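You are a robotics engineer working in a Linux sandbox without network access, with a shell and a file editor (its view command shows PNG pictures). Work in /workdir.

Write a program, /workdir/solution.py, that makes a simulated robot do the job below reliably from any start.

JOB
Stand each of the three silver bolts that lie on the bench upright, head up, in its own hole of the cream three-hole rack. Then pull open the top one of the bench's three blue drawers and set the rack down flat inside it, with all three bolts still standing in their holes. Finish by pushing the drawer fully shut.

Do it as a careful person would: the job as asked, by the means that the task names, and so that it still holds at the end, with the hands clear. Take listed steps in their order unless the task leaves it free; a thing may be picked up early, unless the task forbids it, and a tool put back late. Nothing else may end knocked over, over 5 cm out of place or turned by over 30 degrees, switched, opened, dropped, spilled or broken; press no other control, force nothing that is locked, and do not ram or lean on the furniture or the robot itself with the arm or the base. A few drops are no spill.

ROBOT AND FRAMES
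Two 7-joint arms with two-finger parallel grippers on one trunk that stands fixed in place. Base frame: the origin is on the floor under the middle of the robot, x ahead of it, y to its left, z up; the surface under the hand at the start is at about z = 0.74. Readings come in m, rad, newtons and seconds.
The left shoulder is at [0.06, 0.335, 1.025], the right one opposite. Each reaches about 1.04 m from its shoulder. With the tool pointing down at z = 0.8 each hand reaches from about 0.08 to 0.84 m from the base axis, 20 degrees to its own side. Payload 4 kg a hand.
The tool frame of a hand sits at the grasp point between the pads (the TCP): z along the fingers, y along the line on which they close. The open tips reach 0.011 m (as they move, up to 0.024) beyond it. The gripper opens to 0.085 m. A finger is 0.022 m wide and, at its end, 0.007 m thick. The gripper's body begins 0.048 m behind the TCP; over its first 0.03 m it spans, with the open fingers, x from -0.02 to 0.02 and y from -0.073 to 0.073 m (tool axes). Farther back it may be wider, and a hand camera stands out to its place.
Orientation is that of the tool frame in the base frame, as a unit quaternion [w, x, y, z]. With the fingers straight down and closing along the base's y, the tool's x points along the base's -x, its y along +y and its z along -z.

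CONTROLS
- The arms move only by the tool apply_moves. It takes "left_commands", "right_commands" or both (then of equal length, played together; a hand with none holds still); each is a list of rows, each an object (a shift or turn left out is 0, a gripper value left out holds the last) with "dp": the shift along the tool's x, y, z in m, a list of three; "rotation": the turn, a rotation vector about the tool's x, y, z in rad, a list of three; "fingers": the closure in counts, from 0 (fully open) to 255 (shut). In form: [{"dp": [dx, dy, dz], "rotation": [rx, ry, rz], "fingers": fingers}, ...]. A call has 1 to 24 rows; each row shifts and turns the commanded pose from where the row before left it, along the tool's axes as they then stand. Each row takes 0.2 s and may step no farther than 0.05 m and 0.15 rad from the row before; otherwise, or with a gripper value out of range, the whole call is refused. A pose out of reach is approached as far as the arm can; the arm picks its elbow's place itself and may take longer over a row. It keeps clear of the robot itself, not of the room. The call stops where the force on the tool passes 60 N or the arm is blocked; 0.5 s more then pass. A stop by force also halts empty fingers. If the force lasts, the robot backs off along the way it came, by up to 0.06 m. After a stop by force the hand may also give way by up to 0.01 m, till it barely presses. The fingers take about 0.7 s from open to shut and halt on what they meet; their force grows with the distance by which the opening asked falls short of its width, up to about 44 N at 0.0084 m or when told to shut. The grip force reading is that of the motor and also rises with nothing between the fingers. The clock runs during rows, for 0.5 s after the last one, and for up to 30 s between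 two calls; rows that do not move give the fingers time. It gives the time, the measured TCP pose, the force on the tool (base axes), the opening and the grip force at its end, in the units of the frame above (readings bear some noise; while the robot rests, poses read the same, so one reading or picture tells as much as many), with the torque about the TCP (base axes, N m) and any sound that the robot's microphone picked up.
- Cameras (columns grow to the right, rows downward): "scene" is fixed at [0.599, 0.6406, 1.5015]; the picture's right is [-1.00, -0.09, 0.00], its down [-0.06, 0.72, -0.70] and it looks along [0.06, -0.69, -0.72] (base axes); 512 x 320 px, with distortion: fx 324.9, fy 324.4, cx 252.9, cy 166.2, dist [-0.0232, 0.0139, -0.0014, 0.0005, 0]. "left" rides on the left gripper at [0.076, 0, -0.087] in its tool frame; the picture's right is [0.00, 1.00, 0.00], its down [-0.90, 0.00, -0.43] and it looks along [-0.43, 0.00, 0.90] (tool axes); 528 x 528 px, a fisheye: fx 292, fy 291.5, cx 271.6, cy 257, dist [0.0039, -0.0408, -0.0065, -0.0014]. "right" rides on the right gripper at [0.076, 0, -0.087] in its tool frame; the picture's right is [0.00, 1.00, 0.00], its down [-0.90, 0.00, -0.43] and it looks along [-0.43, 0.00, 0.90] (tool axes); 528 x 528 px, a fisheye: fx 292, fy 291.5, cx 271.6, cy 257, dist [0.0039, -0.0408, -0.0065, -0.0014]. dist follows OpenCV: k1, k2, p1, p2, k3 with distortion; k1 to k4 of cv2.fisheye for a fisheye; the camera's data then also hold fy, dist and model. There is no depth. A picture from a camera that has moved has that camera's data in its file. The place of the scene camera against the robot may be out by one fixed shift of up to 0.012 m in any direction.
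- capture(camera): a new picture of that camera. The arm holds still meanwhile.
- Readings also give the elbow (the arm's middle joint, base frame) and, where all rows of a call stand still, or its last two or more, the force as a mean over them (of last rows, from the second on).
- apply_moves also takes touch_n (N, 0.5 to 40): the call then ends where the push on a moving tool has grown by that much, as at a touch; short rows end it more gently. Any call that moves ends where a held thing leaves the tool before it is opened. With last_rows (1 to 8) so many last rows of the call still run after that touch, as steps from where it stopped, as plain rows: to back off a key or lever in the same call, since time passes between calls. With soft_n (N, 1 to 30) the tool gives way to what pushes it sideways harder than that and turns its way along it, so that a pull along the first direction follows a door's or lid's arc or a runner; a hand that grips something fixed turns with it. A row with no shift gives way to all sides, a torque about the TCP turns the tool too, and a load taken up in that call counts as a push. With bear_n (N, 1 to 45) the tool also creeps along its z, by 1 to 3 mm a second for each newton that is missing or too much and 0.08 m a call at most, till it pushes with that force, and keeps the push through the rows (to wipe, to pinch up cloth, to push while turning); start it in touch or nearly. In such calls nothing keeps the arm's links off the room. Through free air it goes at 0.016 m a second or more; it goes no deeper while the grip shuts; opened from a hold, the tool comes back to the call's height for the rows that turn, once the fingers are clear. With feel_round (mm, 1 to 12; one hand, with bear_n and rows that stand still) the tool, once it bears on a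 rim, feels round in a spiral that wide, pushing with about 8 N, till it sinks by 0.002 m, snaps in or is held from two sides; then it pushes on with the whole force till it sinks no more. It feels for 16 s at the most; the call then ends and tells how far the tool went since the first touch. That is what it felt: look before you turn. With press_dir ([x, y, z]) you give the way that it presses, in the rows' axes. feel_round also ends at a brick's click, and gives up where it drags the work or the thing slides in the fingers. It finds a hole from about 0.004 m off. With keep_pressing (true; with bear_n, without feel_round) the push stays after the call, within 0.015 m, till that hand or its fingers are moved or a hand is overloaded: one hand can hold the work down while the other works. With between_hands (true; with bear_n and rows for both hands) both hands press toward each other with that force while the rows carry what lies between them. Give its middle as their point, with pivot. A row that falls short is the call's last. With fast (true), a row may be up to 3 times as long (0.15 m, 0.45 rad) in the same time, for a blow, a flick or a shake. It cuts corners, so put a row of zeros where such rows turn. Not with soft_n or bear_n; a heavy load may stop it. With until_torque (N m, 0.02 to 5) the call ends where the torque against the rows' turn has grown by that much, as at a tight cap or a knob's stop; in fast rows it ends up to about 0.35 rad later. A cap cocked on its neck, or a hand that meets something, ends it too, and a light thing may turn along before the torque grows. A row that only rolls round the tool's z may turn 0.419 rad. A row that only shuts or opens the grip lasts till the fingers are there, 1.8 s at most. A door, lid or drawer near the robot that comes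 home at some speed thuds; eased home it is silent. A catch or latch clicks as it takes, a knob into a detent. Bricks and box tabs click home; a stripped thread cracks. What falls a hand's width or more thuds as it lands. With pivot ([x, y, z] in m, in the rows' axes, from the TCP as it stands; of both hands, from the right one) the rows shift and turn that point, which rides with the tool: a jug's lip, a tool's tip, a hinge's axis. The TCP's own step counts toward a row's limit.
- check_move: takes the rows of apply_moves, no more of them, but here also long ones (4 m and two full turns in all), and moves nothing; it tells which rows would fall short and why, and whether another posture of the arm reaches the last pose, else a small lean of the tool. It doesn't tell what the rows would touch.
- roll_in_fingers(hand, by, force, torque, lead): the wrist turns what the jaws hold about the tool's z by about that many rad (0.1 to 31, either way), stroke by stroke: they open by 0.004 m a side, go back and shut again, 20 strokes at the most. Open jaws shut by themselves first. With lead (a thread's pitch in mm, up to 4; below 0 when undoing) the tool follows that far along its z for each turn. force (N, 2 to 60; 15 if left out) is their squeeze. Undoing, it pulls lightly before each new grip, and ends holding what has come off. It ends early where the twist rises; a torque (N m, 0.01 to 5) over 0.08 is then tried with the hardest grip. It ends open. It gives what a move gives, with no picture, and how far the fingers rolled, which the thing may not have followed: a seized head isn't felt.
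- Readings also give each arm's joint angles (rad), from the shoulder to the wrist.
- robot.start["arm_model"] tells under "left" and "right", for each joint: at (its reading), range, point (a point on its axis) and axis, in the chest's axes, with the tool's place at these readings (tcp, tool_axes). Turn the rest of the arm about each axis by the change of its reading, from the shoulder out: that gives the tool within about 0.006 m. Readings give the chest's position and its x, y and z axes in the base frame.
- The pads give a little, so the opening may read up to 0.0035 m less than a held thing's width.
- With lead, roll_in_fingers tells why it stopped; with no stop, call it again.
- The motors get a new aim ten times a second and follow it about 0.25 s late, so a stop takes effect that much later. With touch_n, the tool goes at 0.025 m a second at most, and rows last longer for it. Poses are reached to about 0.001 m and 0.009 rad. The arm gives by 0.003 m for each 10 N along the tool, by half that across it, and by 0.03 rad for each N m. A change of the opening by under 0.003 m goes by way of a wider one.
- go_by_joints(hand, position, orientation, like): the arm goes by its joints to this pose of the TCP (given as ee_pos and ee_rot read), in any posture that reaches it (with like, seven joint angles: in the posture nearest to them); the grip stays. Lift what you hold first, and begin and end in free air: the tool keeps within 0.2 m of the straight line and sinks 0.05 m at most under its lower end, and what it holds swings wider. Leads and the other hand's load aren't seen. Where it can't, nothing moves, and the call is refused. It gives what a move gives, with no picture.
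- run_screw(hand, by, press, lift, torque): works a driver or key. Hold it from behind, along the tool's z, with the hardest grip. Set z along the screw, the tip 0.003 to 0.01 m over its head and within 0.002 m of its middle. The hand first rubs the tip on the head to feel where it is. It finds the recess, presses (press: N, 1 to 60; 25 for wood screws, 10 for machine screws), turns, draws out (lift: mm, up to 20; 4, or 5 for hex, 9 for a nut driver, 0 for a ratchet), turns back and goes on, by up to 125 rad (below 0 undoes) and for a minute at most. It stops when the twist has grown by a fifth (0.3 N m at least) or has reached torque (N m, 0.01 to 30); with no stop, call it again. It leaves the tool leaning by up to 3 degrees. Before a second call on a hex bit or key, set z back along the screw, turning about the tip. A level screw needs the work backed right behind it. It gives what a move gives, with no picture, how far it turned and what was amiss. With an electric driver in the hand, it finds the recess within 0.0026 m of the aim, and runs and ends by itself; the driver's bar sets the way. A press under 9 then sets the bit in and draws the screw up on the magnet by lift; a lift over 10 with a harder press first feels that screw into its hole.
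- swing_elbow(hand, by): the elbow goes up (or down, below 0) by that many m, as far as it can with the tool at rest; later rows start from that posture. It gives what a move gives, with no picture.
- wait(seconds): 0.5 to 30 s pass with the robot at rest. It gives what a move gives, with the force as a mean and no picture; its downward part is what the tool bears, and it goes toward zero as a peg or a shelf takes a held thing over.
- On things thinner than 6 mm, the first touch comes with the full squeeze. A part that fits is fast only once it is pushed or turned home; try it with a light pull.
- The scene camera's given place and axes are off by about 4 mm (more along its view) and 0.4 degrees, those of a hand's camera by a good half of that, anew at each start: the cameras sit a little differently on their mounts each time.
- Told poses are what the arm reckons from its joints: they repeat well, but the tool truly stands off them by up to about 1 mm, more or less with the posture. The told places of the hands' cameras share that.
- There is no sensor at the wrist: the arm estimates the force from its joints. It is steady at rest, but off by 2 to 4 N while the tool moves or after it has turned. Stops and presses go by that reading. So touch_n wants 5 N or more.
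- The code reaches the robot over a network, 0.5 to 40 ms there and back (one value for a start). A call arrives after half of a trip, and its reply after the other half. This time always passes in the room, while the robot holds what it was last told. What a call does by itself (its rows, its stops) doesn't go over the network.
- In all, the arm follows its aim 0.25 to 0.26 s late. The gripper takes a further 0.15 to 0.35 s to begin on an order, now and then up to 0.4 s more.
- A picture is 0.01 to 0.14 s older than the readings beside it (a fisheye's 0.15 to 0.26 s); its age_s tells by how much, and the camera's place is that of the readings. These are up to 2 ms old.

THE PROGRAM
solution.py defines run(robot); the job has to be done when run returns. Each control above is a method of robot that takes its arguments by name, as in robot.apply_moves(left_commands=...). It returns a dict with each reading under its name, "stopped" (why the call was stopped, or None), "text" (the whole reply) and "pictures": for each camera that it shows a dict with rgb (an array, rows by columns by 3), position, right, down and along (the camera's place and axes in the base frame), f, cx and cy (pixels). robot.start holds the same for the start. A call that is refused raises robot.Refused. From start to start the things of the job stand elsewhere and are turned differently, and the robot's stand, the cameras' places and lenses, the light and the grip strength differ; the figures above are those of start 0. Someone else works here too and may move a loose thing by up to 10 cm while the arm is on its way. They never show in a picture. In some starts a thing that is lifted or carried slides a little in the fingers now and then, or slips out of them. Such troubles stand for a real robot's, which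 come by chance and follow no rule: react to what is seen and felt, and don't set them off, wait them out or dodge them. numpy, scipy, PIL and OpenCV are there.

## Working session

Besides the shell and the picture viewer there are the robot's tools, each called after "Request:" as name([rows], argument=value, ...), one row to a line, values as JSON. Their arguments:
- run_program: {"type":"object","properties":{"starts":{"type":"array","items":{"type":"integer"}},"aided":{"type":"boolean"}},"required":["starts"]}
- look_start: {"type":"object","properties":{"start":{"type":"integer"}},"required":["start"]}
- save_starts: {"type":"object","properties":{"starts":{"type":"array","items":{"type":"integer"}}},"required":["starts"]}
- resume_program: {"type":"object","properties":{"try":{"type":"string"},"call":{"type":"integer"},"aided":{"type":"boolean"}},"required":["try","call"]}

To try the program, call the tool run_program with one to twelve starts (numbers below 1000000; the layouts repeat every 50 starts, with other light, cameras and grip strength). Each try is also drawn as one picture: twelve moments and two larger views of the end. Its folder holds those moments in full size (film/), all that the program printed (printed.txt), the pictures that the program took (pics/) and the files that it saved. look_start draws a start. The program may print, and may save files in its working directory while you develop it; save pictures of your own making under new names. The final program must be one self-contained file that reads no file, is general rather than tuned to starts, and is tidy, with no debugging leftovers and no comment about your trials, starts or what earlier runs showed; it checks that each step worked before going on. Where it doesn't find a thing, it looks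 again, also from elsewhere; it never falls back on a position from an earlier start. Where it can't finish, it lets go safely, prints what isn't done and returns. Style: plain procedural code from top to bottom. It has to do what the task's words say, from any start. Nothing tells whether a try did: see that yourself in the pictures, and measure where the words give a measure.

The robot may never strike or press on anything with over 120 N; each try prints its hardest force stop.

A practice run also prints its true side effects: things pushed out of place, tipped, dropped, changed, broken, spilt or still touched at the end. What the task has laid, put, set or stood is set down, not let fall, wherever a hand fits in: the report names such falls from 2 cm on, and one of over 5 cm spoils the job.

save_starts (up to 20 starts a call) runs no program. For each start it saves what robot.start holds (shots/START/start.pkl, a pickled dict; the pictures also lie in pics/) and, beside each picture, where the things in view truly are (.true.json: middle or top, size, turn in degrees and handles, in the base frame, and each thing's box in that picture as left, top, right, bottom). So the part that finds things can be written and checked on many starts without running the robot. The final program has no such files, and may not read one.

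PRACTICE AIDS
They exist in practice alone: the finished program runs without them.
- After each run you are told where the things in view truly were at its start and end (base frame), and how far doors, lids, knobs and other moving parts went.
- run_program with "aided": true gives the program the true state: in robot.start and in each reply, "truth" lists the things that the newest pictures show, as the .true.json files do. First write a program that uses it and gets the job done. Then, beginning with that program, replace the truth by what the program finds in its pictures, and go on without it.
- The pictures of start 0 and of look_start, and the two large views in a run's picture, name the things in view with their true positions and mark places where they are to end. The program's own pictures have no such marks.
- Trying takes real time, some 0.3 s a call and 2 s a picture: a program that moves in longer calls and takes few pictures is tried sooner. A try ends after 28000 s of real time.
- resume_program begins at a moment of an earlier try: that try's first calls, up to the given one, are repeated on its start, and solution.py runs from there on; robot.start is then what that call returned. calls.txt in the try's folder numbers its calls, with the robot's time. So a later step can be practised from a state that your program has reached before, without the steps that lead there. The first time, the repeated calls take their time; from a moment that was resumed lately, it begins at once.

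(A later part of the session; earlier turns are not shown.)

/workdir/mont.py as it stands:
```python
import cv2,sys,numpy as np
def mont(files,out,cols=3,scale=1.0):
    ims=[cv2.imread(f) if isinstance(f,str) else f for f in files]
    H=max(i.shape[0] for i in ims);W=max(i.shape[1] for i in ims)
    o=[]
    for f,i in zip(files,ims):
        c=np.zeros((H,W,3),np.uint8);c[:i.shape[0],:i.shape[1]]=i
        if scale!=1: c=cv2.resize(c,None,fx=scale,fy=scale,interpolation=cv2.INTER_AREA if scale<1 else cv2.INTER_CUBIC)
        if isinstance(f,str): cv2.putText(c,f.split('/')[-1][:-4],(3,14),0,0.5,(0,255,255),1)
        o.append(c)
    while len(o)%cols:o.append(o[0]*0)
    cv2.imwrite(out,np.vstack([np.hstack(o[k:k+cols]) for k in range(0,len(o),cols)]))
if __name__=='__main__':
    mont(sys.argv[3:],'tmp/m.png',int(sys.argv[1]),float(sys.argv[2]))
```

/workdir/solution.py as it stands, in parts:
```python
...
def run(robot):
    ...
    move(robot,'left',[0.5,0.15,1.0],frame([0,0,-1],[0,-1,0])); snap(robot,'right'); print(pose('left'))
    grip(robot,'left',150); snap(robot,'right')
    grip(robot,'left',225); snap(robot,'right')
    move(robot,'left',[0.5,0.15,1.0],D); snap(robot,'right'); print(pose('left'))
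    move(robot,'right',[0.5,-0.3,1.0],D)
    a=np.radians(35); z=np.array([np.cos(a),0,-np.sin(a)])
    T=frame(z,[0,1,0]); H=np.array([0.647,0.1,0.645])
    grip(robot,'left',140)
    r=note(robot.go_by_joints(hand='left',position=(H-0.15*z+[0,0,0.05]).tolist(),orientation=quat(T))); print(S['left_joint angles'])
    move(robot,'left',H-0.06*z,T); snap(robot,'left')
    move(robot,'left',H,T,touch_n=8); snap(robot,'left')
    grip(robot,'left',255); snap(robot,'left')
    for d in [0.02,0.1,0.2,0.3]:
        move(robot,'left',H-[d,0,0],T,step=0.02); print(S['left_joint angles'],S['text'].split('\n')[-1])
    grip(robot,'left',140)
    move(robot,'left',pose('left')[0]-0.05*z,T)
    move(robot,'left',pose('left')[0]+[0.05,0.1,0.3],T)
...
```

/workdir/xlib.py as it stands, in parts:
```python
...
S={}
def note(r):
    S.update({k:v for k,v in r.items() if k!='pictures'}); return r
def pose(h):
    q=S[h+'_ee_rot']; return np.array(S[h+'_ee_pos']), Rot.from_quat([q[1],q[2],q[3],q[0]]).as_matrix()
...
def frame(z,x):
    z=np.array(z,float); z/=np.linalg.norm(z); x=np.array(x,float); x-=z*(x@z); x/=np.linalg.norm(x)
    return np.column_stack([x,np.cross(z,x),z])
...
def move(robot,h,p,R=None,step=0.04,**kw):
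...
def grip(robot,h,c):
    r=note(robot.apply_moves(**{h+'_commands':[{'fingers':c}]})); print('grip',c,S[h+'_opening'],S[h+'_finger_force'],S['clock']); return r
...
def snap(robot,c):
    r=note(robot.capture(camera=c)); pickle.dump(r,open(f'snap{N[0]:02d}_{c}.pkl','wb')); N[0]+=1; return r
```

```bash
cd /workdir; R=runs/005_start4; cut -c1-220 $R/printed.txt | head -48 | grep -v '^   '; ls $R/pics/*.png; python3 -c "
import pickle,glob
for f in sorted(glob.glob('$R/snap*'))[-2:-1]:
    print([t for t in pickle.load(open(f,'rb'))['truth'] if 'drawer' in t['name']])
"; python3 mont.py 3 1 $(ls $R/pics/*.png | sed -n '4,5p;7,8p;11,12p')
```

```text
move left [0.5  0.15 1.  ] err [-0.0003 -0.0002 -0.0003] [-0.004  0.     0.   ] F [1.3, 0.7, 0.7] t 1.2 pics []
move right [ 0.5 -0.2  1.1] err [ 0.0046  0.0101 -0.0212] [ 0.0014 -0.0014  0.4625] F [1.4, 2.5, -0.2] t 3.7 pics []
move right [ 0.5  -0.02  1.12] err [-0.0006 -0.0523 -0.0138] [0.0737 0.2832 0.1346] F [0.0, 2.9, 1.0] t 5.4 pics []
(array([0.4997, 0.1502, 1.0002]), array([[-0.999996  ,  0.00199799,  0.00200199],
move left [0.5  0.15 1.  ] err [-0.0004 -0.0003  0.0002] [-0.0042  0.0014 -0.0028] F [0.5, -2.4, -0.1] t 8.3 pics []
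(array([0.4996, 0.1497, 1.0002]), array([[ 0.00283184, -0.999987  , -0.00424125],
grip 150 0.0349 0.1 9.7
grip 225 0.0101 0.1 11.2
move left [0.5  0.15 1.  ] err [0.0002 0.0004 0.0001] [ 0.    -0.002 -0.004] F [0.5, 0.4, 1.4] t 14.1 pics []
(array([0.5002, 0.1504, 1.0001]), array([[-9.99990e-01, -3.99998e-03,  1.99999e-03],
move right [ 0.5 -0.3  1. ] err [ 0.0001 -0.0006  0.0005] [-0.002  0.002 -0.004] F [1.9, 0.6, 1.3] t 16.9 pics []
grip 140 0.0389 0.1 18.2
[0.806, 0.942, -0.028, 2.286, -0.796, -1.033, -1.625]
move left [0.5979 0.1    0.6794] err [0.0002 0.0003 0.0001] [-0.0047 -0.0057 -0.0014] F [1.9, -0.6, 0.4] t 32.0 pics []
move left [0.647 0.1   0.645] err [-0.0007 -0.0003 -0.0005] [0.0004 0.0044 0.0007] F [-0.9, 0.1, -0.1] t 35.0 pics []
grip 255 0.0115 41.5 36.3
move left [0.627 0.1   0.645] err [ 0.0012 -0.0004  0.0015] [ 0.0004  0.0019 -0.0006] F [1.9, -1.3, 5.4] t 37.2 pics []
[0.658, 1.299, 0.037, 1.892, -0.609, -0.977, -1.641] chest axes: [[1.0, 0.0, 0.0001], [0.0, 1.0, 0.0], [-0.0001, 0.0, 1.0]]
move left [0.547 0.1   0.645] err [-0.0004 -0.0004  0.0016] [-0.0015 -0.0012 -0.0038] F [2.9, -1.1, 6.9] t 38.7 pics []
[0.759, 1.326, -0.017, 2.079, -0.674, -1.171, -1.758] chest axes: [[1.0, 0.0, 0.0001], [0.0, 1.0, 0.0], [-0.0001, 0.0, 1.0]]
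move left [0.447 0.1   0.645] err [ 0.0006 -0.0005  0.0013] [-0.0053 -0.0037 -0.0051] F [1.4, -2.9, 9.4] t 40.3 pics []
[0.916, 1.405, -0.134, 2.239, -0.838, -1.386, -1.906] chest axes: [[1.0, 0.0, 0.0001], [0.0, 1.0, 0.0001], [-0.0001, -0.0001, 1.0]]
move left [0.347 0.1   0.645] err [ 0.0237 -0.0005  0.0016] [-0.0047 -0.0044 -0.0039] F [2.6, -5.9, 11.0] t 41.8 pics []
[1.073, 1.48, -0.257, 2.309, -1.018, -1.504, -2.033] chest axes: [[1.0, 0.0, 0.0001], [0.0, 1.0, 0.0001], [-0.0001, -0.0001, 1.0]]
grip 140 0.038 0.1 43.3
move left [0.3297 0.0995 0.6752] err [-0.0015  0.0035 -0.0043] [0.013  0.0067 0.0147] F [-0.3, -0.1, 0.3] t 44.2 pics []
move left [0.3782 0.203  0.9709] err [-0.0385 -0.0798 -0.2346] [0.0156 0.0093 0.0096] F [-0.5, -1.3, -1.1] t 46.7 pics []
move left [0.5 0.4 1. ] err [-0.1595 -0.2761 -0.2625] [0.0143 0.0081 0.009 ] F [-0.6, -0.5, -1.5] t 47.5 pics []
move right [0.55 0.08 0.9 ] err [ 0.001  -0.0003 -0.0016] [0.002 0.006 0.004] F [1.5, 0.2, 0.9] t 50.1 pics []
move right [ 0.45 -0.05  0.8 ] err [0.0468 0.0594 0.046 ] [0.    0.    0.004] F [0.4, -0.5, 0.5] t 51.2 pics []
move right [0.55 0.1  0.7 ] err [ 0.0003  0.0007 -0.0005] [ 0.002  0.004 -0.006] F [0.4, 0.1, 1.1] t 52.8 pics []
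grip 255 0.0 33.7 54.9
STOP stopped in row 3 (right hand): the force on the tool changed by as much as was asked; the commanded pose now lies on the row's line, as far along as the tool got
move right [0.55 0.1  0.5 ] err [-0.0003  0.0004  0.0908] [ 0.002  0.    -0.006] F [-0.3, 0.0, 2.2] t 60.2 pics []
(array([0.5497, 0.1004, 0.5908]), array([[-9.99982e-01, -5.99994e-03,  5.99994e-06],
move right [0.55 0.1  0.85] err [-0.0008 -0.0004 -0.0003] [-0.002 -0.002  0.004] F [-0.6, 2.3, -1.2] t 62.1 pics []
move right [ 0.72 -0.3   0.85] err [-0.0003  0.0001  0.0002] [-0.002 -0.002  0.002] F [-0.9, 1.9, -0.8] t 65.6 pics []
move right [ 0.72 -0.3   0.78] err [ 0.0004  0.0006 -0.0006] [0.004 0.002 0.004] F [0.6, -0.4, -0.3] t 66.7 pics []
STOP stopped in row 2 (right hand): the force on the tool changed by as much as was asked; the commanded pose now lies on the row's line, as far along as the tool got
move right [ 0.72 -0.3   0.73] err [ 0.0003 -0.0001  0.0336] [ 0.004  0.004 -0.006] F [0.8, 0.8, 0.1] t 68.3 pics []
runs/005_start4/pics/000_left.png
runs/005_start4/pics/000_right.png
runs/005_start4/pics/000_scene.png
runs/005_start4/pics/005_right.png
runs/005_start4/pics/007_right.png
runs/005_start4/pics/009_right.png
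runs/005_start4/pics/012_right.png
runs/005_start4/pics/014_right.png
runs/005_start4/pics/021_left.png
runs/005_start4/pics/023_left.png
runs/005_start4/pics/026_left.png
runs/005_start4/pics/038_right.png
runs/005_start4/pics/040_right.png
runs/005_start4/pics/041_scene.png
runs/005_start4/pics/043_right.png
[{'name': 'top bench drawer', 'centre': [0.585, 0.1, 0.604], 'handles': [[0.37, 0.1, 0.645]], 'moves': 'slides', 'axis': [-1.0, 0.0, 0.0], 'now': 0.2769, 'shut_open': [0.0, 0.42]}, {'name': 'top bench drawer', 'top': [0.643, 0.1, 0.567], 'size': [0.38, 0.42], 'yaw': 180.0}]
```

View /workdir/tmp/m.png

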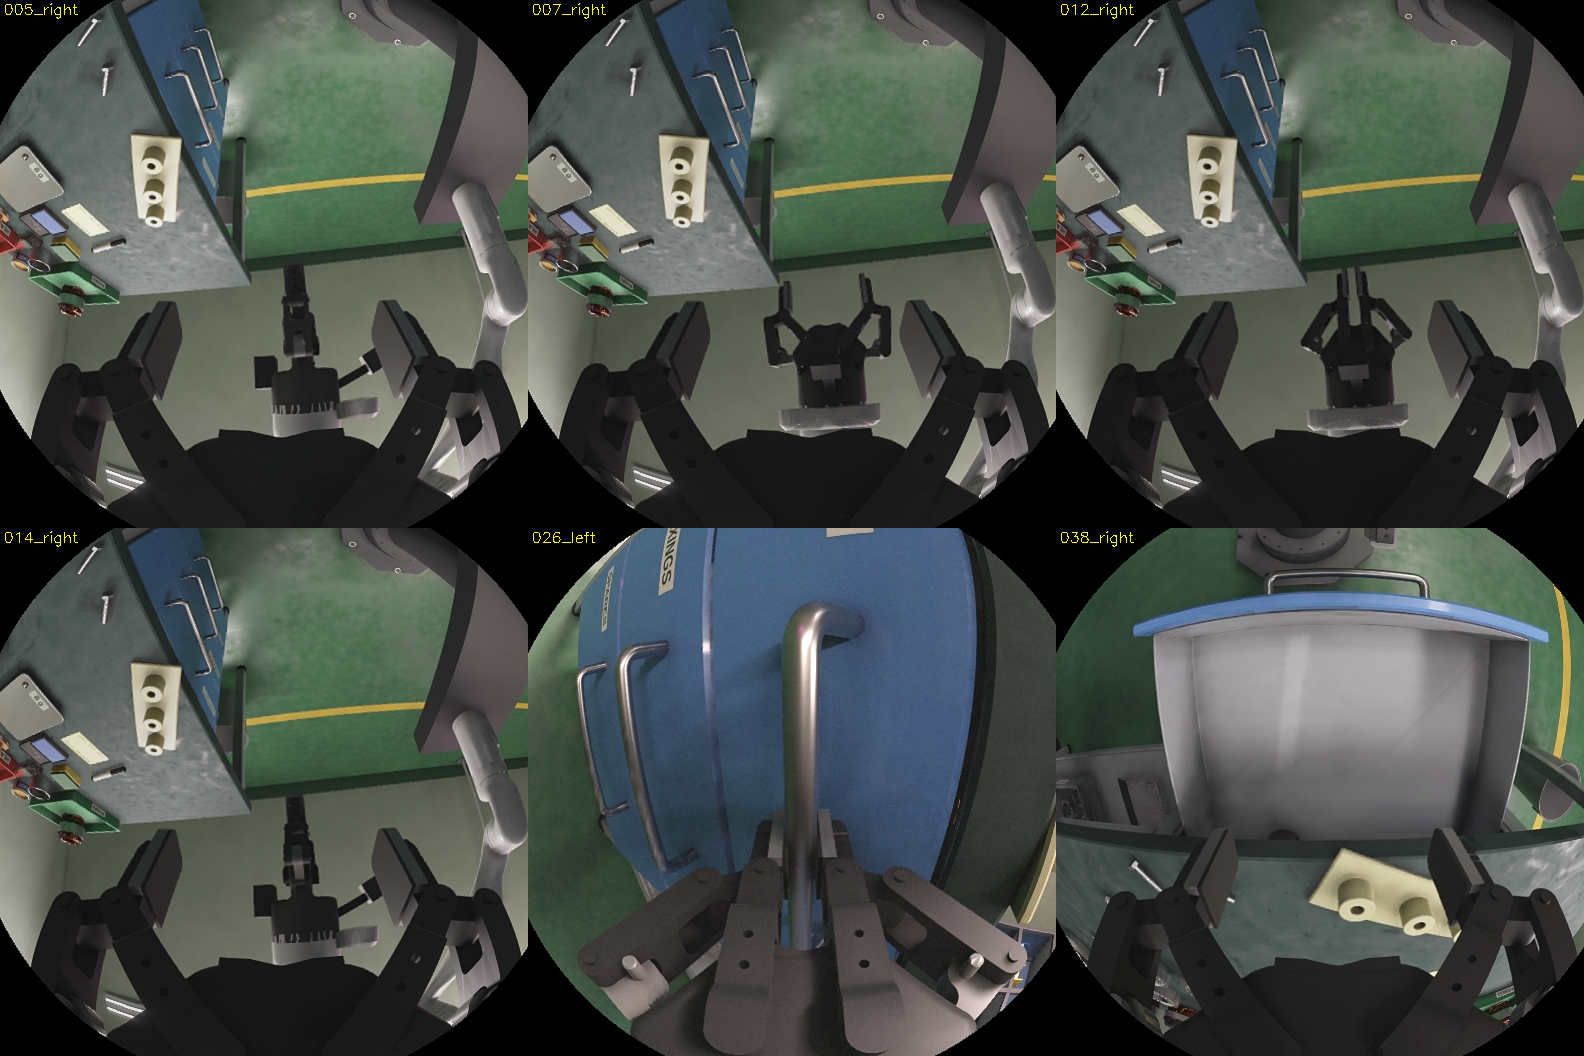

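```bash
cd /workdir; cat > cam.py <<'E'
import numpy as np, cv2, pickle, json
def load(f):
    if f.endswith('.pkl'):
        return list(pickle.load(open(f,'rb'))['pictures'].values())[0]
    p=json.load(open(f[:-4]+'.json'))
    p={k:(np.array(v) if isinstance(v,list) else v) for k,v in p.items()}
    p['rgb']=cv2.imread(f)[:,:,::-1].copy(); return p
def project(pic,P):
    P=np.asarray(P,float)
    c=(P-pic['position'])@np.array([pic['right'],pic['down'],pic['along']]).T
    x,y,z=c[...,0],c[...,1],c[...,2]; k=pic['dist']
    if pic['model']=='fisheye':
        r=np.hypot(x,y)+1e-12; t=np.arctan2(r,z); t=np.minimum(t,1.3); t2=t*t
        s=t*(1+t2*(k[0]+t2*(k[1]+t2*(k[2]+t2*k[3]))))/r; u,v=x*s,y*s
    else:
        z=np.maximum(z,1e-3); x,y=x/z,y/z; r2=x*x+y*y; s=1+r2*(k[0]+r2*(k[1]+r2*k[4]))
        u=x*s+2*k[2]*x*y+k[3]*(r2+2*x*x); v=y*s+k[2]*(r2+2*y*y)+2*k[3]*x*y
    return np.stack([pic['f']*u+pic['cx'],pic['fy']*v+pic['cy']],-1)
def ortho(pic,o,ex,ey,xr,yr,res,grid=None,gain=1):
    xs=np.arange(xr[0],xr[1],res); ys=np.arange(yr[0],yr[1],res)
    P=np.array(o)+xs[None,:,None]*np.array(ex,float)+ys[:,None,None]*np.array(ey,float)
    uv=project(pic,P).astype(np.float32)
    im=cv2.remap(pic['rgb'],uv[...,0],uv[...,1],cv2.INTER_CUBIC)[:,:,::-1].copy()
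    if gain!=1: im=np.clip(im*float(gain),0,255).astype(np.uint8)
    if grid:
        ov=im.copy()
        for g in np.arange(np.ceil(xr[0]/grid),xr[1]/grid):
            x=int(round((g*grid-xr[0])/res)); cv2.line(ov,(x,0),(x,im.shape[0]),(0,255,255),1)
        for g in np.arange(np.ceil(yr[0]/grid),yr[1]/grid):
            y=int(round((g*grid-yr[0])/res)); cv2.line(ov,(0,y),(im.shape[1],y),(0,255,255),1)
        im=cv2.addWeighted(im,0.75,ov,0.25,0)
        for g in np.arange(np.ceil(xr[0]/grid),xr[1]/grid):
            x=int(round((g*grid-xr[0])/res)); cv2.putText(im,'%d'%round(g*grid*1000),(x+1,10),0,0.33,(0,255,255),1)
        for g in np.arange(np.ceil(yr[0]/grid),yr[1]/grid):
            y=int(round((g*grid-yr[0])/res)); cv2.putText(im,'%d'%round(g*grid*1000),(1,y-2),0,0.33,(0,255,255),1)
    return im
E
python3 - <<'E'
from cam import *; from mont import mont
R='runs/005_start4/pics/';Q='runs/003_start4/pics/'
o=[0.5,0.15,1.0]
a=ortho(load(R+'014_right.png'),o,[-1,0,0],[0,0,-1],(-0.1,0.13),(-0.19,0.04),0.00045,0.02,2)
b=ortho(load(R+'007_right.png'),o,[-1,0,0],[0,0,-1],(-0.115,0.115),(-0.19,0.04),0.00045,0.02,2)
c=ortho(load(R+'009_right.png'),o,[-1,0,0],[0,0,-1],(-0.115,0.115),(-0.19,0.04),0.00045,0.02,2)
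y=np.radians(29); d=ortho(load(Q+'004_right.png'),[0.722,-0.168,0.7475],[np.cos(y),np.sin(y),0],[np.sin(y),-np.cos(y),0],(-0.04,0.04),(-0.03,0.03),0.00016,0.01)
y=np.radians(64); ex,ey=[np.cos(y),np.sin(y),0],[np.sin(y),-np.cos(y),0]
e=np.vstack([ortho(load(Q+'020_left.png'),[0.756,0.183,z],ex,ey,(-0.135,0.135),(-0.055,0.055),0.00053,0.02) for z in (0.748,0.78)])
f=ortho(load(R+'038_right.png'),[0.37,0.1,0.70],[0,1,0],[1,0,0],(-0.28,0.28),(-0.05,0.38),0.0011,0.04)
mont([a,b,c,d,e,f],'tmp/m.png',3)
E
```

```text
(no output)
```

View /workdir/tmp/m.png

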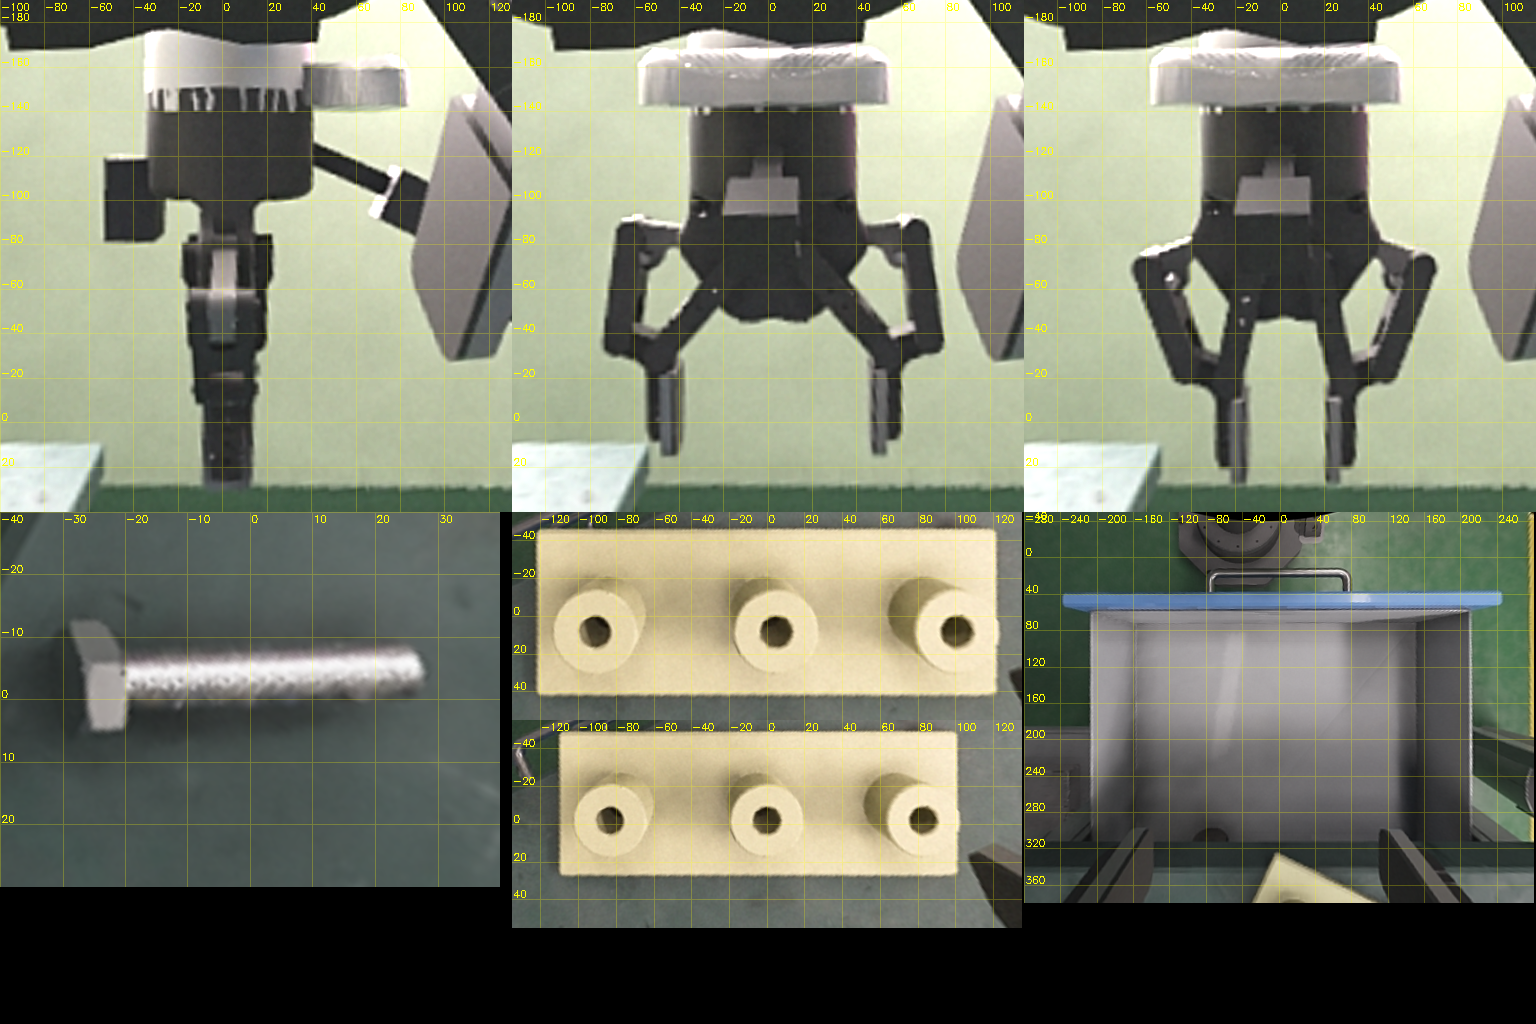

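```bash
cd /workdir; cat xlib.py > solution.py; cat >> solution.py <<'E'
import time
SH={'left':np.array([0.06,0.33,1.025]),'right':np.array([0.06,-0.33,1.025])}
UP=np.array([0,0,1.])
def unit(v): v=np.asarray(v,float); return v/np.linalg.norm(v)
def ref(h,p,z):
    w=p-0.3095*z-SH[h]; d=min(np.linalg.norm(w),0.734); u=unit(w); n=unit(UP-u*u[2])
    c=(d*d+0.3143**2-0.4208**2)/(2*d*0.3143); s=np.sqrt(max(0,1-c*c))
    f=u*c-n*s; x=u*s+n*c
    return unit(x-(f+z)*(x@z)/(1+f@z))
def twist(h,p,R):
    x=ref(h,p,R[:,2]); return np.arctan2(np.cross(x,R[:,0])@R[:,2],x@R[:,0])
def go(robot,h,p1,R1):
    p1=np.array(p1,float); p0,R0=pose(h); q=S[h+'_joint angles']; now=(q[4]+q[6])*(1 if h=='left' else -1)
    t0=twist(h,p0,R0); t0+=2*np.pi*round((now-t0)/2/np.pi); t1=twist(h,p1,R1)
    for n in range(1,200):
        P=[]
        for t in np.linspace(0,1,n+1):
            p=p0+(p1-p0)*t; z=unit(R0[:,2]*(1-t)+R1[:,2]*t)
            P.append((p,frame(z,Rot.from_rotvec(z*(t0+(t1-t0)*t)).apply(ref(h,p,z)))))
        rows=[{'dp':(a[1].T@(b[0]-a[0])).tolist(),'rotation':Rot.from_matrix(a[1].T@b[1]).as_rotvec().tolist()} for a,b in zip(P,P[1:])]
        if all(np.linalg.norm(r['dp'])<0.048 and np.linalg.norm(r['rotation'])<0.145 for r in rows): break
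    for i in range(0,len(rows),24):
        r=note(robot.apply_moves(**{h+'_commands':rows[i:i+24]}))
        if r['stopped']: print('STOP',r['stopped']); break
    p,R=pose(h)
    print('go',h,np.round(p1,3),'err',np.round(np.linalg.norm(p1-p),4),np.round(Rot.from_matrix(R.T@R1).magnitude(),3),'tw',round(now,2),round(t0,2),round(t1,2),S[h+'_joint angles'],'ez',S[h+'_elbow'][2],'t',S['clock'],[l for l in r['text'].split('\n') if 'short' in l])
def hd(a): return np.array([np.cos(np.radians(a)),np.sin(np.radians(a)),0])
def tilted(az,t): return hd(az)*np.sin(np.radians(t))-UP*np.cos(np.radians(t))
def view(robot,h,target,dist,az,t,roll):
    z=tilted(az,t); R=frame(z,Rot.from_rotvec(z*np.radians(roll)).apply(unit(hd(az)-z*(z@hd(az)))))
    c=np.array(target)-dist*(R@unit([-0.25,0,1])); go(robot,h,c-R@[0.076,0,-0.087],R); snap(robot,h)
def run(robot):
    note(robot.start); t0=time.time()
    rack=np.array([0.756,0.183,0.76])
    for h,az in(('left',-12),('right',37)):
        for d,t,roll in((0.25,10,120 if h=='left' else -120),(0.25,20,0),(0.22,50,0),(0.3,10,-90 if h=='left' else 90),(0.2,35,-60 if h=='left' else 60)):
            view(robot,h,rack,d,az,t,roll)
        if h=='left':
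            view(robot,h,[0.69,0.1,0.55],0.45,0,60,0)
            go(robot,'left',[0.35,0.55,1.0],frame(-UP,hd(30)))
    h='right'
    b=np.array([0.722,-0.168,0.7475]); d=hd(29); tau=12
    R=frame(tilted(29,tau),-d); g=b-d*0.007
    p=g-R[:,2]*0.024; p[2]=0.74+0.002+0.024*np.cos(np.radians(tau))+0.011*np.sin(np.radians(tau))
    go(robot,h,p+[0,0,0.12],R); snap(robot,h)
    move(robot,h,p+[0,0,0.04],R); snap(robot,h)
    grip(robot,h,165); move(robot,h,p,R,touch_n=7); snap(robot,h); grip(robot,h,255); snap(robot,h)
    move(robot,h,p+[0,0,0.08],R); r=snap(robot,h); print([t for t in r['truth'] if t['name']=='bolt'],pose(h)[0])
    hole=np.array([0.719,0.106,0.78]); phi=90-tau-4
    Ri=frame(tilted(10,phi),UP); inhand=R.T@(g-p); print('inhand',inhand)
    pi=hole-Ri@inhand+[0,0,0.036]
    go(robot,h,pi+[0,0,0.04],Ri); r=snap(robot,h); print([t for t in r['truth'] if t['name']=='bolt'],pose(h)[0])
    move(robot,h,pi+[0,0,0.008],Ri); r=snap(robot,h); print([t for t in r['truth'] if t['name']=='bolt'],pose(h)[0])
    move(robot,h,pi-[0,0,0.02],Ri,touch_n=6); snap(robot,h)
    grip(robot,h,170); snap(robot,h)
    move(robot,h,pi+[0,0,0.05]-0.03*Ri[:,2],Ri); r=snap(robot,h); print([t for t in r['truth'] if t['name']=='bolt'],pose(h)[0])
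    view(robot,h,rack,0.25,37,20,0)
    go(robot,h,[0.35,-0.55,1.0],frame(-UP,hd(-30)))
    h='left'; H=np.array([0.647,0.1,0.645]); T=frame(tilted(0,50),[0,1,0]); z=T[:,2]
    grip(robot,h,150); go(robot,h,H-0.06*z+[0,0,0.15],T); move(robot,h,H-0.06*z,T); move(robot,h,H-0.008*z,T,touch_n=8); grip(robot,h,255)
    move(robot,h,pose(h)[0]-[0.15,0,0],pose(h)[1],step=0.02); grip(robot,h,150); H[0]-=0.15; move(robot,h,H-0.06*z,T)
    T=frame(-UP,[0,1,0]); go(robot,h,H+[-0.03,0,0.12],T); snap(robot,h)
    T=frame(tilted(0,25),[0,1,0]); z=T[:,2]; go(robot,h,H-0.06*z,T); move(robot,h,H-0.008*z,T,touch_n=8); grip(robot,h,255)
    move(robot,h,pose(h)[0]-[0.2,0,0],pose(h)[1],step=0.02); grip(robot,h,150); move(robot,h,pose(h)[0]-0.04*z,T); move(robot,h,pose(h)[0]+[0,0,0.06],T)
    go(robot,h,[0.4,0.2,0.9],frame(-UP,[0,1,0])); go(robot,'left',[0.35,0.55,1.0],frame(-UP,hd(30)))
    view(robot,'right',[0.6,0.1,0.57],0.4,10,25,0); view(robot,'right',[0.5,0.1,0.6],0.45,80,50,0)
    print('real',time.time()-t0)
E
```

```text
(no output)
```

Request:
run_program(starts=[4], aided=true)

```text
start 4: the program ran to its end; ended at 99 s after 70 calls; force stops 0; side effects: none; picture: runs/006_start4/film.png
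truly, at the start (base frame, m): bolt middle [0.722, -0.168, 0.749], turned 29.0 degrees; first rack hole top [0.793, 0.259, 0.748], turned 154.0 degrees; bolt middle [0.808, -0.273, 0.749], turned 67.0 degrees; second rack hole top [0.756, 0.183, 0.748], turned 154.0 degrees; bolt middle [0.732, -0.066, 0.749], turned 54.0 degrees; third rack hole top [0.719, 0.106, 0.748], turned 154.0 degrees; top bench drawer middle [0.862, 0.1, 0.604], slid to 0.0 (shut 0.0, open 0.42); rotor rack middle [0.756, 0.183, 0.76], turned 154.0 degrees
truly, at the end (base frame, m): bolt middle [0.776, 0.115, 0.754], turned -178.0 degrees; first rack hole top [0.793, 0.259, 0.748], turned 154.0 degrees; bolt middle [0.808, -0.273, 0.749], turned 67.0 degrees; second rack hole top [0.756, 0.183, 0.748], turned 154.0 degrees; bolt middle [0.732, -0.066, 0.749], turned 54.0 degrees; third rack hole top [0.719, 0.106, 0.748], turned 154.0 degrees; top bench drawer middle [0.51, 0.1, 0.604], slid to 0.3516 (shut 0.0, open 0.42); rotor rack middle [0.756, 0.183, 0.76], turned 154.0 degrees; top bench drawer top [0.568, 0.1, 0.567], turned 180.0 degrees; rubber mallet middle [0.728, 0.13, 0.596], turned -90.0 degrees
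truly, parts that move: top bench drawer slides from 0 (shut) to 420 (open) mm: 0 at the start, 0 to 351.6 on the way, 351.6 at the end; kitchen scale tare button slides from 0 (shut) to 2 (open) mm: -0 at the start, -0 to -0 on the way, -0 at the end; middle bench drawer slides from 0 (shut) to 420 (open) mm: 0 at the start, 0 to 0 on the way, 0 at the end; bottom bench drawer slides from 0 (shut) to 420 (open) mm: 0 at the start, 0 to 0 on the way, 0 at the end
right hand out of reach, approached as far as the arm can: row 2 (row 2: the arm would meet the other arm; short by 0.008 m and 0.122 rad)']
go right [ 0.35 -0.55  1.  ] err 0.3357 0.724 tw 2.16 0.5 -0.13 [0.904, 1.457, 2.306, 2.197, -1.571, 2.053, 1.204] ez 1.0679 t 58.0 ['right hand out of reach, approached as far as the arm can: row 9 (row 9: the arm would meet the other arm; short by 0.009 m and 0.017 rad)']
grip 150 0.0349 0.0 59.4
go left [0.601 0.1   0.834] err 0.0003 0.003 tw -1.34 -1.46 -2.14 [0.182, 0.897, -0.677, 2.073, -0.97, -1.051, -0.888] ez 1.2909 t 62.9 []
move left [0.601  0.1    0.6836] err [-0.0011  0.0002 -0.0003] [-0.0021 -0.0019  0.0007] F [1.0, -1.2, 0.1] t 64.2 pics []
move left [0.6409 0.1    0.6501] err [0.0001 0.0002 0.0011] [ 0.0004 -0.0019  0.0007] F [0.3, -0.7, -0.1] t 67.6 pics []
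grip 255 0.0115 42.1 68.9
move left [0.4918 0.0994 0.6514] err [ 0.0002 -0.0001  0.    ] [-0.0032 -0.002  -0.0025] F [2.4, -4.7, 0.2] t 71.0 pics []
grip 150 0.0353 0.1 72.2
move left [0.451  0.1    0.6836] err [-0.0008 -0.0001 -0.0001] [ 0.001  -0.0013 -0.0006] F [0.0, -1.3, 0.3] t 73.1 pics []
go left [0.467 0.1   0.765] err 0.0006 0.003 tw -2.21 -2.71 -2.09 [-0.131, 1.166, -1.196, 1.758, -1.932, -1.152, 0.096] ez 1.1961 t 75.5 []
go left [0.472 0.1   0.699] err 0.0005 0.003 tw -1.84 -2.09 -2.24 [0.08, 1.168, -0.892, 2.119, -1.164, -1.049, -0.745] ez 1.1949 t 77.0 []
move left [0.4936 0.1    0.6523] err [-0.0007 -0.0001  0.    ] [ 0.0002 -0.0025 -0.002 ] F [-1.1, 0.6, 0.2] t 79.6 pics []
grip 255 0.0115 41.8 80.9
move left [0.2947 0.0997 0.6531] err [-0.0012  0.0002  0.0002] [-0.0014 -0.0035 -0.0037] F [2.5, -3.9, 0.5] t 83.4 pics []
grip 150 0.0353 0.1 85.1
move left [0.2765 0.1    0.6895] err [-0.0006  0.0007  0.0005] [0.0016 0.0026 0.0078] F [-0.6, 0.5, -0.3] t 86.2 pics []
move left [0.2759 0.1007 0.75  ] err [ 0.0002 -0.0004  0.0005] [0.003  0.0025 0.002 ] F [-1.2, -0.1, -0.5] t 87.1 pics []
go left [0.4 0.2 0.9] err 0.0008 0.005 tw -2.77 -2.8 -1.94 [-0.468, 1.175, -1.791, 1.972, -2.023, -1.6, 0.012] ez 1.1929 t 89.1 []
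go left [0.35 0.55 1.  ] err 0.0014 0.007 tw -2.01 -1.94 0.13 [-1.342, 1.257, -2.178, 1.789, -2.059, -2.051, 1.957] ez 1.1592 t 92.5 []
go right [0.493 0.081 0.852] err 0.001 0.005 tw 0.36 0.15 0.61 [1.564, 1.59, 1.99, 1.674, -1.665, 1.567, 0.257] ez 1.0109 t 95.4 []
go right [ 0.457 -0.143  0.85 ] err 0.001 0.005 tw 1.41 0.62 -1.39 [0.689, 1.22, 1.377, 2.183, -1.653, 2.047, 2.801] ez 1.1639 t 99.5 []
real 115.48856496810913
```

```bash
cd /workdir; head -42 runs/006_start4/printed.txt | sed 's/np.float64//g' | cut -c1-330
```

```text
go left [0.74  0.2   0.915] err 0.0015 0.003 tw 2.94 2.91 2.11 [0.012, 0.951, -0.478, 0.862, 0.419, 1.227, 1.925] ez 1.272 t 2.7 []
go left [0.69  0.197 0.901] err 0.0016 0.007 tw 2.34 2.12 0.0 [0.215, 0.689, 0.009, 1.41, -0.002, 0.696, -0.002] ez 1.3489 t 7.0 []
go left [0.647 0.206 0.824] err 0.0002 0.006 tw -0.0 -0.0 0.0 [0.195, 0.766, -0.01, 2.15, 0.002, -0.651, 0.009] ez 1.328 t 9.0 []
go left [0.721 0.187 0.961] err 0.0005 0.005 tw 0.01 0.0 -1.57 [0.415, 0.859, 0.536, 0.888, -0.436, 1.309, -1.365] ez 1.297 t 11.9 []
go left [0.68  0.175 0.84 ] err 0.0009 0.003 tw -1.8 -1.58 -1.09 [0.311, 0.705, 0.084, 1.791, -0.536, 0.044, -0.571] ez 1.345 t 13.8 []
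go left [0.404 0.1   0.753] err 0.0013 0.007 tw -1.11 -1.08 -1.53 [1.183, 1.182, -0.075, 2.456, -1.049, -1.321, -0.452] ez 1.1848 t 16.9 []
go left [0.35 0.55 1.  ] err 0.4902 1.137 tw -1.5 -1.53 0.13 [0.904, 1.197, -0.367, 2.529, -1.047, -1.573, -0.288] ez 1.181 t 18.1 ['left hand out of reach, approached as far as the arm can: row 2 (row 2: joint 4 at its end (1 is at the shoulder); short by 0.022 m and 0.035 rad)']
go right [0.748 0.161 0.915] err 0.1173 0.151 tw -2.86 -2.8 -2.12 [0.562, 1.258, -0.504, 0.021, 0.492, 1.737, 2.309] ez 1.1569 t 20.5 ['right hand out of reach, approached as far as the arm can: row 7 (row 7: joint 4 at its end (1 is at the shoulder); short by 0.024 m and 0.035 rad)']
go right [0.702 0.142 0.901] err 0.0017 0.005 tw -2.8 -2.31 -0.01 [0.569, 1.131, -0.286, 0.504, 0.278, 1.175, -0.066] ez 1.2049 t 24.4 []
go right [0.667 0.116 0.824] err 0.0007 0.007 tw -0.21 -0.01 -0.01 [0.73, 0.923, 0.175, 1.611, 0.382, -0.284, -0.454] ez 1.2779 t 26.7 []
go right [0.726 0.164 0.961] err 0.0379 0.393 tw 0.07 -0.02 1.56 [0.635, 1.283, 0.0, 0.042, -0.003, 1.482, -1.199] ez 1.1439 t 29.9 ['right hand out of reach, approached as far as the arm can: row 10 (row 10: joint 4 at its end (1 is at the shoulder); short by 0.011 m and 0.122 rad)']
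go right [0.684 0.158 0.84 ] err 0.0004 0.009 tw 1.2 1.2 1.06 [0.661, 0.976, -0.01, 1.155, 0.045, 0.4, -1.094] ez 1.261 t 32.1 []
go right [ 0.712 -0.174  0.888] err 0.0009 0.009 tw 1.05 1.05 2.88 [0.419, 0.873, 0.476, 1.105, -0.503, 1.072, -2.564] ez 1.2931 t 36.1 []
move right [ 0.7115 -0.1738  0.8078] err [ 0.0005 -0.001   0.0003] [ 0.003  -0.0048 -0.0066] F [1.2, 0.8, 1.0] t 37.2 pics []
grip 165 0.0296 0.0 38.5
move right [ 0.7115 -0.1738  0.7678] err [-0.0004 -0.0001  0.    ] [ 0.0039 -0.0048  0.0016] F [1.2, -1.5, 0.0] t 40.6 pics []
grip 255 0.0097 41.8 42.0
move right [ 0.7115 -0.1738  0.8478] err [-0.0005  0.0006 -0.0007] [0.0052 0.0058 0.0015] F [2.1, -1.1, -2.5] t 42.9 pics []
[{'name': 'bolt', 'centre': [0.722, -0.168, 0.828], 'size': [0.058, 0.02, 0.017], 'yaw': 28.0, 'tilt': 1, 'foot_top_z': [0.819, 0.837]}, {'name': 'bolt', 'centre': [0.808, -0.273, 0.749], 'size': [0.058, 0.02, 0.017], 'yaw': 67.0, 'tilt': 0, 'foot_top_z': [0.74, 0.757]}, {'name': 'bolt', 'centre': [0.732, -0.066, 0.749], 'size':
inhand [-6.68014317e-04 -2.05924923e-18  2.08572397e-02]
go right [0.699 0.103 0.862] err 0.0114 0.13 tw 3.05 2.88 0.46 [1.419, 2.073, 2.084, 1.649, -2.288, 0.817, 0.051] ez 0.8181 t 51.2 ["right hand out of reach, approached as far as the arm can: row 22 (row 22: the arm would meet the robot's body; short by 0.012 m and 0.122 rad)"]
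[{'name': 'bolt', 'centre': [0.717, 0.096, 0.848], 'size': [0.058, 0.02, 0.017], 'yaw': 136.0, 'tilt': 84, 'foot_top_z': [0.818, 0.879]}, {'name': 'bolt', 'centre': [0.808, -0.273, 0.749], 'size': [0.058, 0.02, 0.017], 'yaw': 67.0, 'tilt': 0, 'foot_top_z': [0.74, 0.757]}, {'name': 'bolt', 'centre': [0.732, -0.066, 0.749], 'size'
move right [0.6994 0.1026 0.8304] err [ 0.0002 -0.0117  0.0319] [ 0.0052 -0.0426  0.1236] F [-0.3, -1.2, -0.9] t 51.9 pics []
[{'name': 'bolt', 'centre': [0.717, 0.096, 0.848], 'size': [0.058, 0.02, 0.017], 'yaw': 136.0, 'tilt': 84, 'foot_top_z': [0.818, 0.879]}, {'name': 'bolt', 'centre': [0.808, -0.273, 0.749], 'size': [0.058, 0.02, 0.017], 'yaw': 67.0, 'tilt': 0, 'foot_top_z': [0.74, 0.757]}, {'name': 'bolt', 'centre': [0.732, -0.066, 0.749], 'size'
move right [0.6994 0.1026 0.8024] err [ 0.0002 -0.0117  0.06  ] [ 0.0052 -0.0426  0.1236] F [0.0, -0.2, -0.4] t 52.6 pics []
grip 170 0.0283 0.1 53.8
move right [0.671  0.0975 0.8807] err [ 0.0286 -0.0066 -0.0183] [ 0.0052 -0.0426  0.1236] F [0.0, -0.5, -0.2] t 54.5 pics []
[{'name': 'bolt', 'centre': [0.776, 0.115, 0.754], 'size': [0.058, 0.02, 0.017], 'yaw': -178.0, 'tilt': 13, 'foot_top_z': [0.74, 0.769]}, {'name': 'bolt', 'centre': [0.808, -0.273, 0.749], 'size': [0.058, 0.02, 0.017], 'yaw': 67.0, 'tilt': 0, 'foot_top_z': [0.74, 0.757]}, {'name': 'bolt', 'centre': [0.732, -0.066, 0.749], 'size'
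go right [0.702 0.142 0.901] err 0.0565 0.944 tw 2.24 0.57 -0.01 [1.374, 2.011, 2.131, 1.618, -2.262, 0.963, 0.106] ez 0.841 t 55.4 ['right hand out of reach, approached as far as the arm can: row 2 (row 2: the arm would meet the other arm; short by 0.008 m and 0.122 rad)']
go right [ 0.35 -0.55  1.  ] err 0.3357 0.724 tw 2.16 0.5 -0.13 [0.904, 1.457, 2.306, 2.197, -1.571, 2.053, 1.204] ez 1.0679 t 58.0 ['right hand out of reach, approached as far as the arm can: row 9 (row 9: the arm would meet the other arm; short by 0.009 m and 0.017 rad)']
grip 150 0.0349 0.0 59.4
go left [0.601 0.1   0.834] err 0.0003 0.003 tw -1.34 -1.46 -2.14 [0.182, 0.897, -0.677, 2.073, -0.97, -1.051, -0.888] ez 1.2909 t 62.9 []
move left [0.601  0.1    0.6836] err [-0.0011  0.0002 -0.0003] [-0.0021 -0.0019  0.0007] F [1.0, -1.2, 0.1] t 64.2 pics []
move left [0.6409 0.1    0.6501] err [0.0001 0.0002 0.0011] [ 0.0004 -0.0019  0.0007] F [0.3, -0.7, -0.1] t 67.6 pics []
grip 255 0.0115 42.1 68.9
move left [0.4918 0.0994 0.6514] err [ 0.0002 -0.0001  0.    ] [-0.0032 -0.002  -0.0025] F [2.4, -4.7, 0.2] t 71.0 pics []
grip 150 0.0353 0.1 72.2
move left [0.451  0.1    0.6836] err [-0.0008 -0.0001 -0.0001] [ 0.001  -0.0013 -0.0006] F [0.0, -1.3, 0.3] t 73.1 pics []
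go left [0.467 0.1   0.765] err 0.0006 0.003 tw -2.21 -2.71 -2.09 [-0.131, 1.166, -1.196, 1.758, -1.932, -1.152, 0.096] ez 1.1961 t 75.5 []
go left [0.472 0.1   0.699] err 0.0005 0.003 tw -1.84 -2.09 -2.24 [0.08, 1.168, -0.892, 2.119, -1.164, -1.049, -0.745] ez 1.1949 t 77.0 []
move left [0.4936 0.1    0.6523] err [-0.0007 -0.0001  0.    ] [ 0.0002 -0.0025 -0.002 ] F [-1.1, 0.6, 0.2] t 79.6 pics []
grip 255 0.0115 41.8 80.9
```

```bash
cd /workdir; cat > tmp/null.py <<'E'
import re,numpy as np,pickle,ast
from scipy.spatial.transform import Rotation as Rot
M=pickle.load(open('shots/4/start.pkl','rb'))['arm_model']
def fk(h,q):
    m=M[h]; R=np.eye(3); t=np.zeros(3); A=[];P=[]
    for i in range(7):
        a=R@m['axis'][i]; p=R@m['point'][i]+t; A.append(a);P.append(p)
        Ri=Rot.from_rotvec(a*(q[i]-m['at'][i])).as_matrix(); R=Ri@R; t=Ri@(t-p)+p
    tcp=R@m['tcp']+t
    return tcp+[0,0,1.0248],R@np.array(m['tool_axes']).T,np.array([np.r_[np.cross(a,tcp-p),a] for a,p in zip(A,P)]).T,np.array(P),np.array(A)
for h in M:
    o=fk(h,np.zeros(7)); print(h,o[0].round(4),o[1].round(3).tolist()); print(o[3].round(4).tolist(),o[4].round(2).tolist())
for l in open('runs/006_start4/printed.txt'):
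    m=re.match(r'go (\w+).* tw \S+ \S+ \S+ (\[.*?\]) ez.*(\[.*\])',l)
    if m and m[3]=='[]':
        q=np.array(ast.literal_eval(m[2])); n=np.linalg.svd(fk(m[1],q)[2])[2][-1]
        r=np.array(M[m[1]]['range']); u=(q-r.mean(1))/(r[:,1]-r[:,0])*2; hw=(r[:,1]-r[:,0])/2
        out=[]
        for g in (u*hw,u,u/hw,u**3,u**3/hw,u**5,u/(1-u*u)**2/hw): out.append(round(float(g@n/np.abs(g*n).sum()),2))
        print(m[1][0],q.round(2),n.round(2),out)
E
python3 tmp/null.py
```

```text
left [0.06   0.3286 2.0694] [[-1.0, 0.0, 0.0], [-0.0, -1.0, 0.0], [0.0, 0.0, 1.0]]
[[0.06, 0.33, -0.1284], [0.06, 0.3353, 0.0], [0.06, 0.3418, 0.2104], [0.06, 0.3354, 0.4208], [0.06, 0.329, 0.6292], [0.0601, 0.3288, 0.7351], [0.06, 0.3287, 0.9026]] [[0.0, 0.0, -1.0], [0.0, 1.0, 0.0], [0.0, -0.0, 1.0], [0.0, 1.0, 0.0], [0.0, -0.0, 1.0], [0.0, 1.0, -0.0], [0.0, 0.0, 1.0]]
right [ 0.0601 -0.3287  2.0694] [[-1.0, -0.0, 0.0], [0.0, -1.0, -0.0], [0.0, -0.0, 1.0]]
[[0.06, -0.33, -0.1284], [0.06, -0.3354, 0.0], [0.06, -0.3418, 0.2104], [0.0601, -0.3354, 0.4207], [0.0601, -0.329, 0.6291], [0.0601, -0.3288, 0.7351], [0.0601, -0.3287, 0.9025]] [[0.0, 0.0, 1.0], [-0.0, 1.0, 0.0], [-0.0, 0.0, -1.0], [0.0, 1.0, 0.0], [-0.0, 0.0, -1.0], [0.0, 1.0, 0.0], [-0.0, 0.0, -1.0]]
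l [ 0.01  0.95 -0.48  0.86  0.42  1.23  1.92] [ 0.22 -0.12  0.68  0.02 -0.62 -0.11  0.28] [-0.22, -0.29, -0.37, 0.28, 0.11, 0.44, -0.09]
l [ 0.22  0.69  0.01  1.41 -0.    0.7  -0.  ] [ 0.33 -0.02  0.58  0.02 -0.6   0.    0.44] [0.75, 0.69, 0.63, -0.48, -0.52, -0.84, 0.57]
l [ 0.2   0.77 -0.01  2.15  0.   -0.65  0.01] [-0.4   0.02 -0.55 -0.01 -0.4  -0.    0.61] [-0.55, -0.54, -0.58, -0.71, -0.82, -0.92, -0.76]
l [ 0.42  0.86  0.54  0.89 -0.44  1.31 -1.36] [ 0.25  0.09  0.71  0.02 -0.58  0.12  0.27] [0.45, 0.48, 0.5, 0.28, 0.42, 0.49, 0.53]
l [ 0.31  0.7   0.08  1.79 -0.54  0.04 -0.57] [ 0.04  0.    0.06  0.   -0.71  0.02  0.7 ] [0.01, 0.01, 0.02, -0.05, -0.02, -0.04, 0.01]
l [ 1.18  1.18 -0.08  2.46 -1.05 -1.32 -0.45] [-0.49  0.05 -0.6  -0.02 -0.1  -0.54  0.31] [0.11, 0.25, 0.38, 0.57, 0.57, 0.59, -0.31]
r [ 0.57  1.13 -0.29  0.5   0.28  1.18 -0.07] [ 0.14 -0.06  0.68  0.02 -0.69 -0.05  0.19] [-0.74, -0.77, -0.81, -0.92, -0.95, -0.99, -0.86]
r [ 0.73  0.92  0.18  1.61  0.38 -0.28 -0.45] [-0.21 -0.02 -0.34 -0.01 -0.55  0.08  0.73] [-1.0, -1.0, -1.0, -1.0, -1.0, -1.0, -1.0]
r [ 0.66  0.98 -0.01  1.16  0.04  0.4  -1.09] [ 0.18 -0.01  0.39  0.01 -0.74 -0.01  0.52] [-0.68, -0.68, -0.69, -0.86, -0.87, -0.95, -0.73]
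r [ 0.42  0.87  0.48  1.1  -0.5   1.07 -2.56] [ 0.29  0.09  0.67  0.02 -0.58  0.16  0.32] [0.08, 0.14, 0.2, -0.69, -0.6, -0.9, -0.69]
l [ 0.18  0.9  -0.68  2.07 -0.97 -1.05 -0.89] [ 0.4  -0.28  0.65  0.01  0.    0.46 -0.35] [-0.49, -0.57, -0.63, -0.76, -0.76, -0.81, -0.67]
l [-0.13  1.17 -1.2   1.76 -1.93 -1.15  0.1 ] [ 0.15 -0.4   0.56  0.   -0.42  0.53  0.23] [-0.36, -0.46, -0.55, -0.28, -0.41, -0.1, -0.42]
l [ 0.08  1.17 -0.89  2.12 -1.16 -1.05 -0.74] [ 0.31 -0.38  0.58  0.01 -0.03  0.59 -0.28] [-0.7, -0.75, -0.79, -0.89, -0.89, -0.91, -0.82]
l [-0.47  1.18 -1.79  1.97 -2.02 -1.6   0.01] [-0.15 -0.49  0.47 -0.   -0.25  0.6   0.32] [-0.61, -0.68, -0.75, -0.72, -0.79, -0.76, -0.83]
l [-1.34  1.26 -2.18  1.79 -2.06 -2.05  1.96] [-0.32 -0.4   0.48 -0.01 -0.18  0.58  0.39] [-0.27, -0.38, -0.5, -0.64, -0.72, -0.81, -1.0]
r [ 1.56  1.59  1.99  1.67 -1.66  1.57  0.26] [ 0.16 -0.41 -0.55  0.01  0.38 -0.59  0.08] [-0.85, -0.87, -0.89, -0.93, -0.95, -0.96, -0.96]
r [ 0.69  1.22  1.38  2.18 -1.65  2.05  2.8 ] [ 0.13  0.49  0.51  0.   -0.18  0.67 -0.08] [0.86, 0.89, 0.92, 0.86, 0.9, 0.86, 1.0]
```

```bash
cd /workdir; R=runs/006_start4; ls $R/pics/*.png | xargs -n1 basename | tr '\n' ' '; python3 mont.py 3 1 $(ls $R/pics/*.png | sed -n '9p;16p;19,20p;27,28p')
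```

```text
000_left.png 000_right.png 000_scene.png 002_left.png 005_left.png 007_left.png 009_left.png 012_left.png 014_left.png 018_right.png 020_right.png 023_right.png 025_right.png 028_right.png 030_right.png 033_right.png 036_right.png 038_right.png 041_right.png 044_right.png 046_right.png 048_right.png 050_right.png 052_right.png 054_right.png 068_left.png 083_right.png 085_right.png 
```

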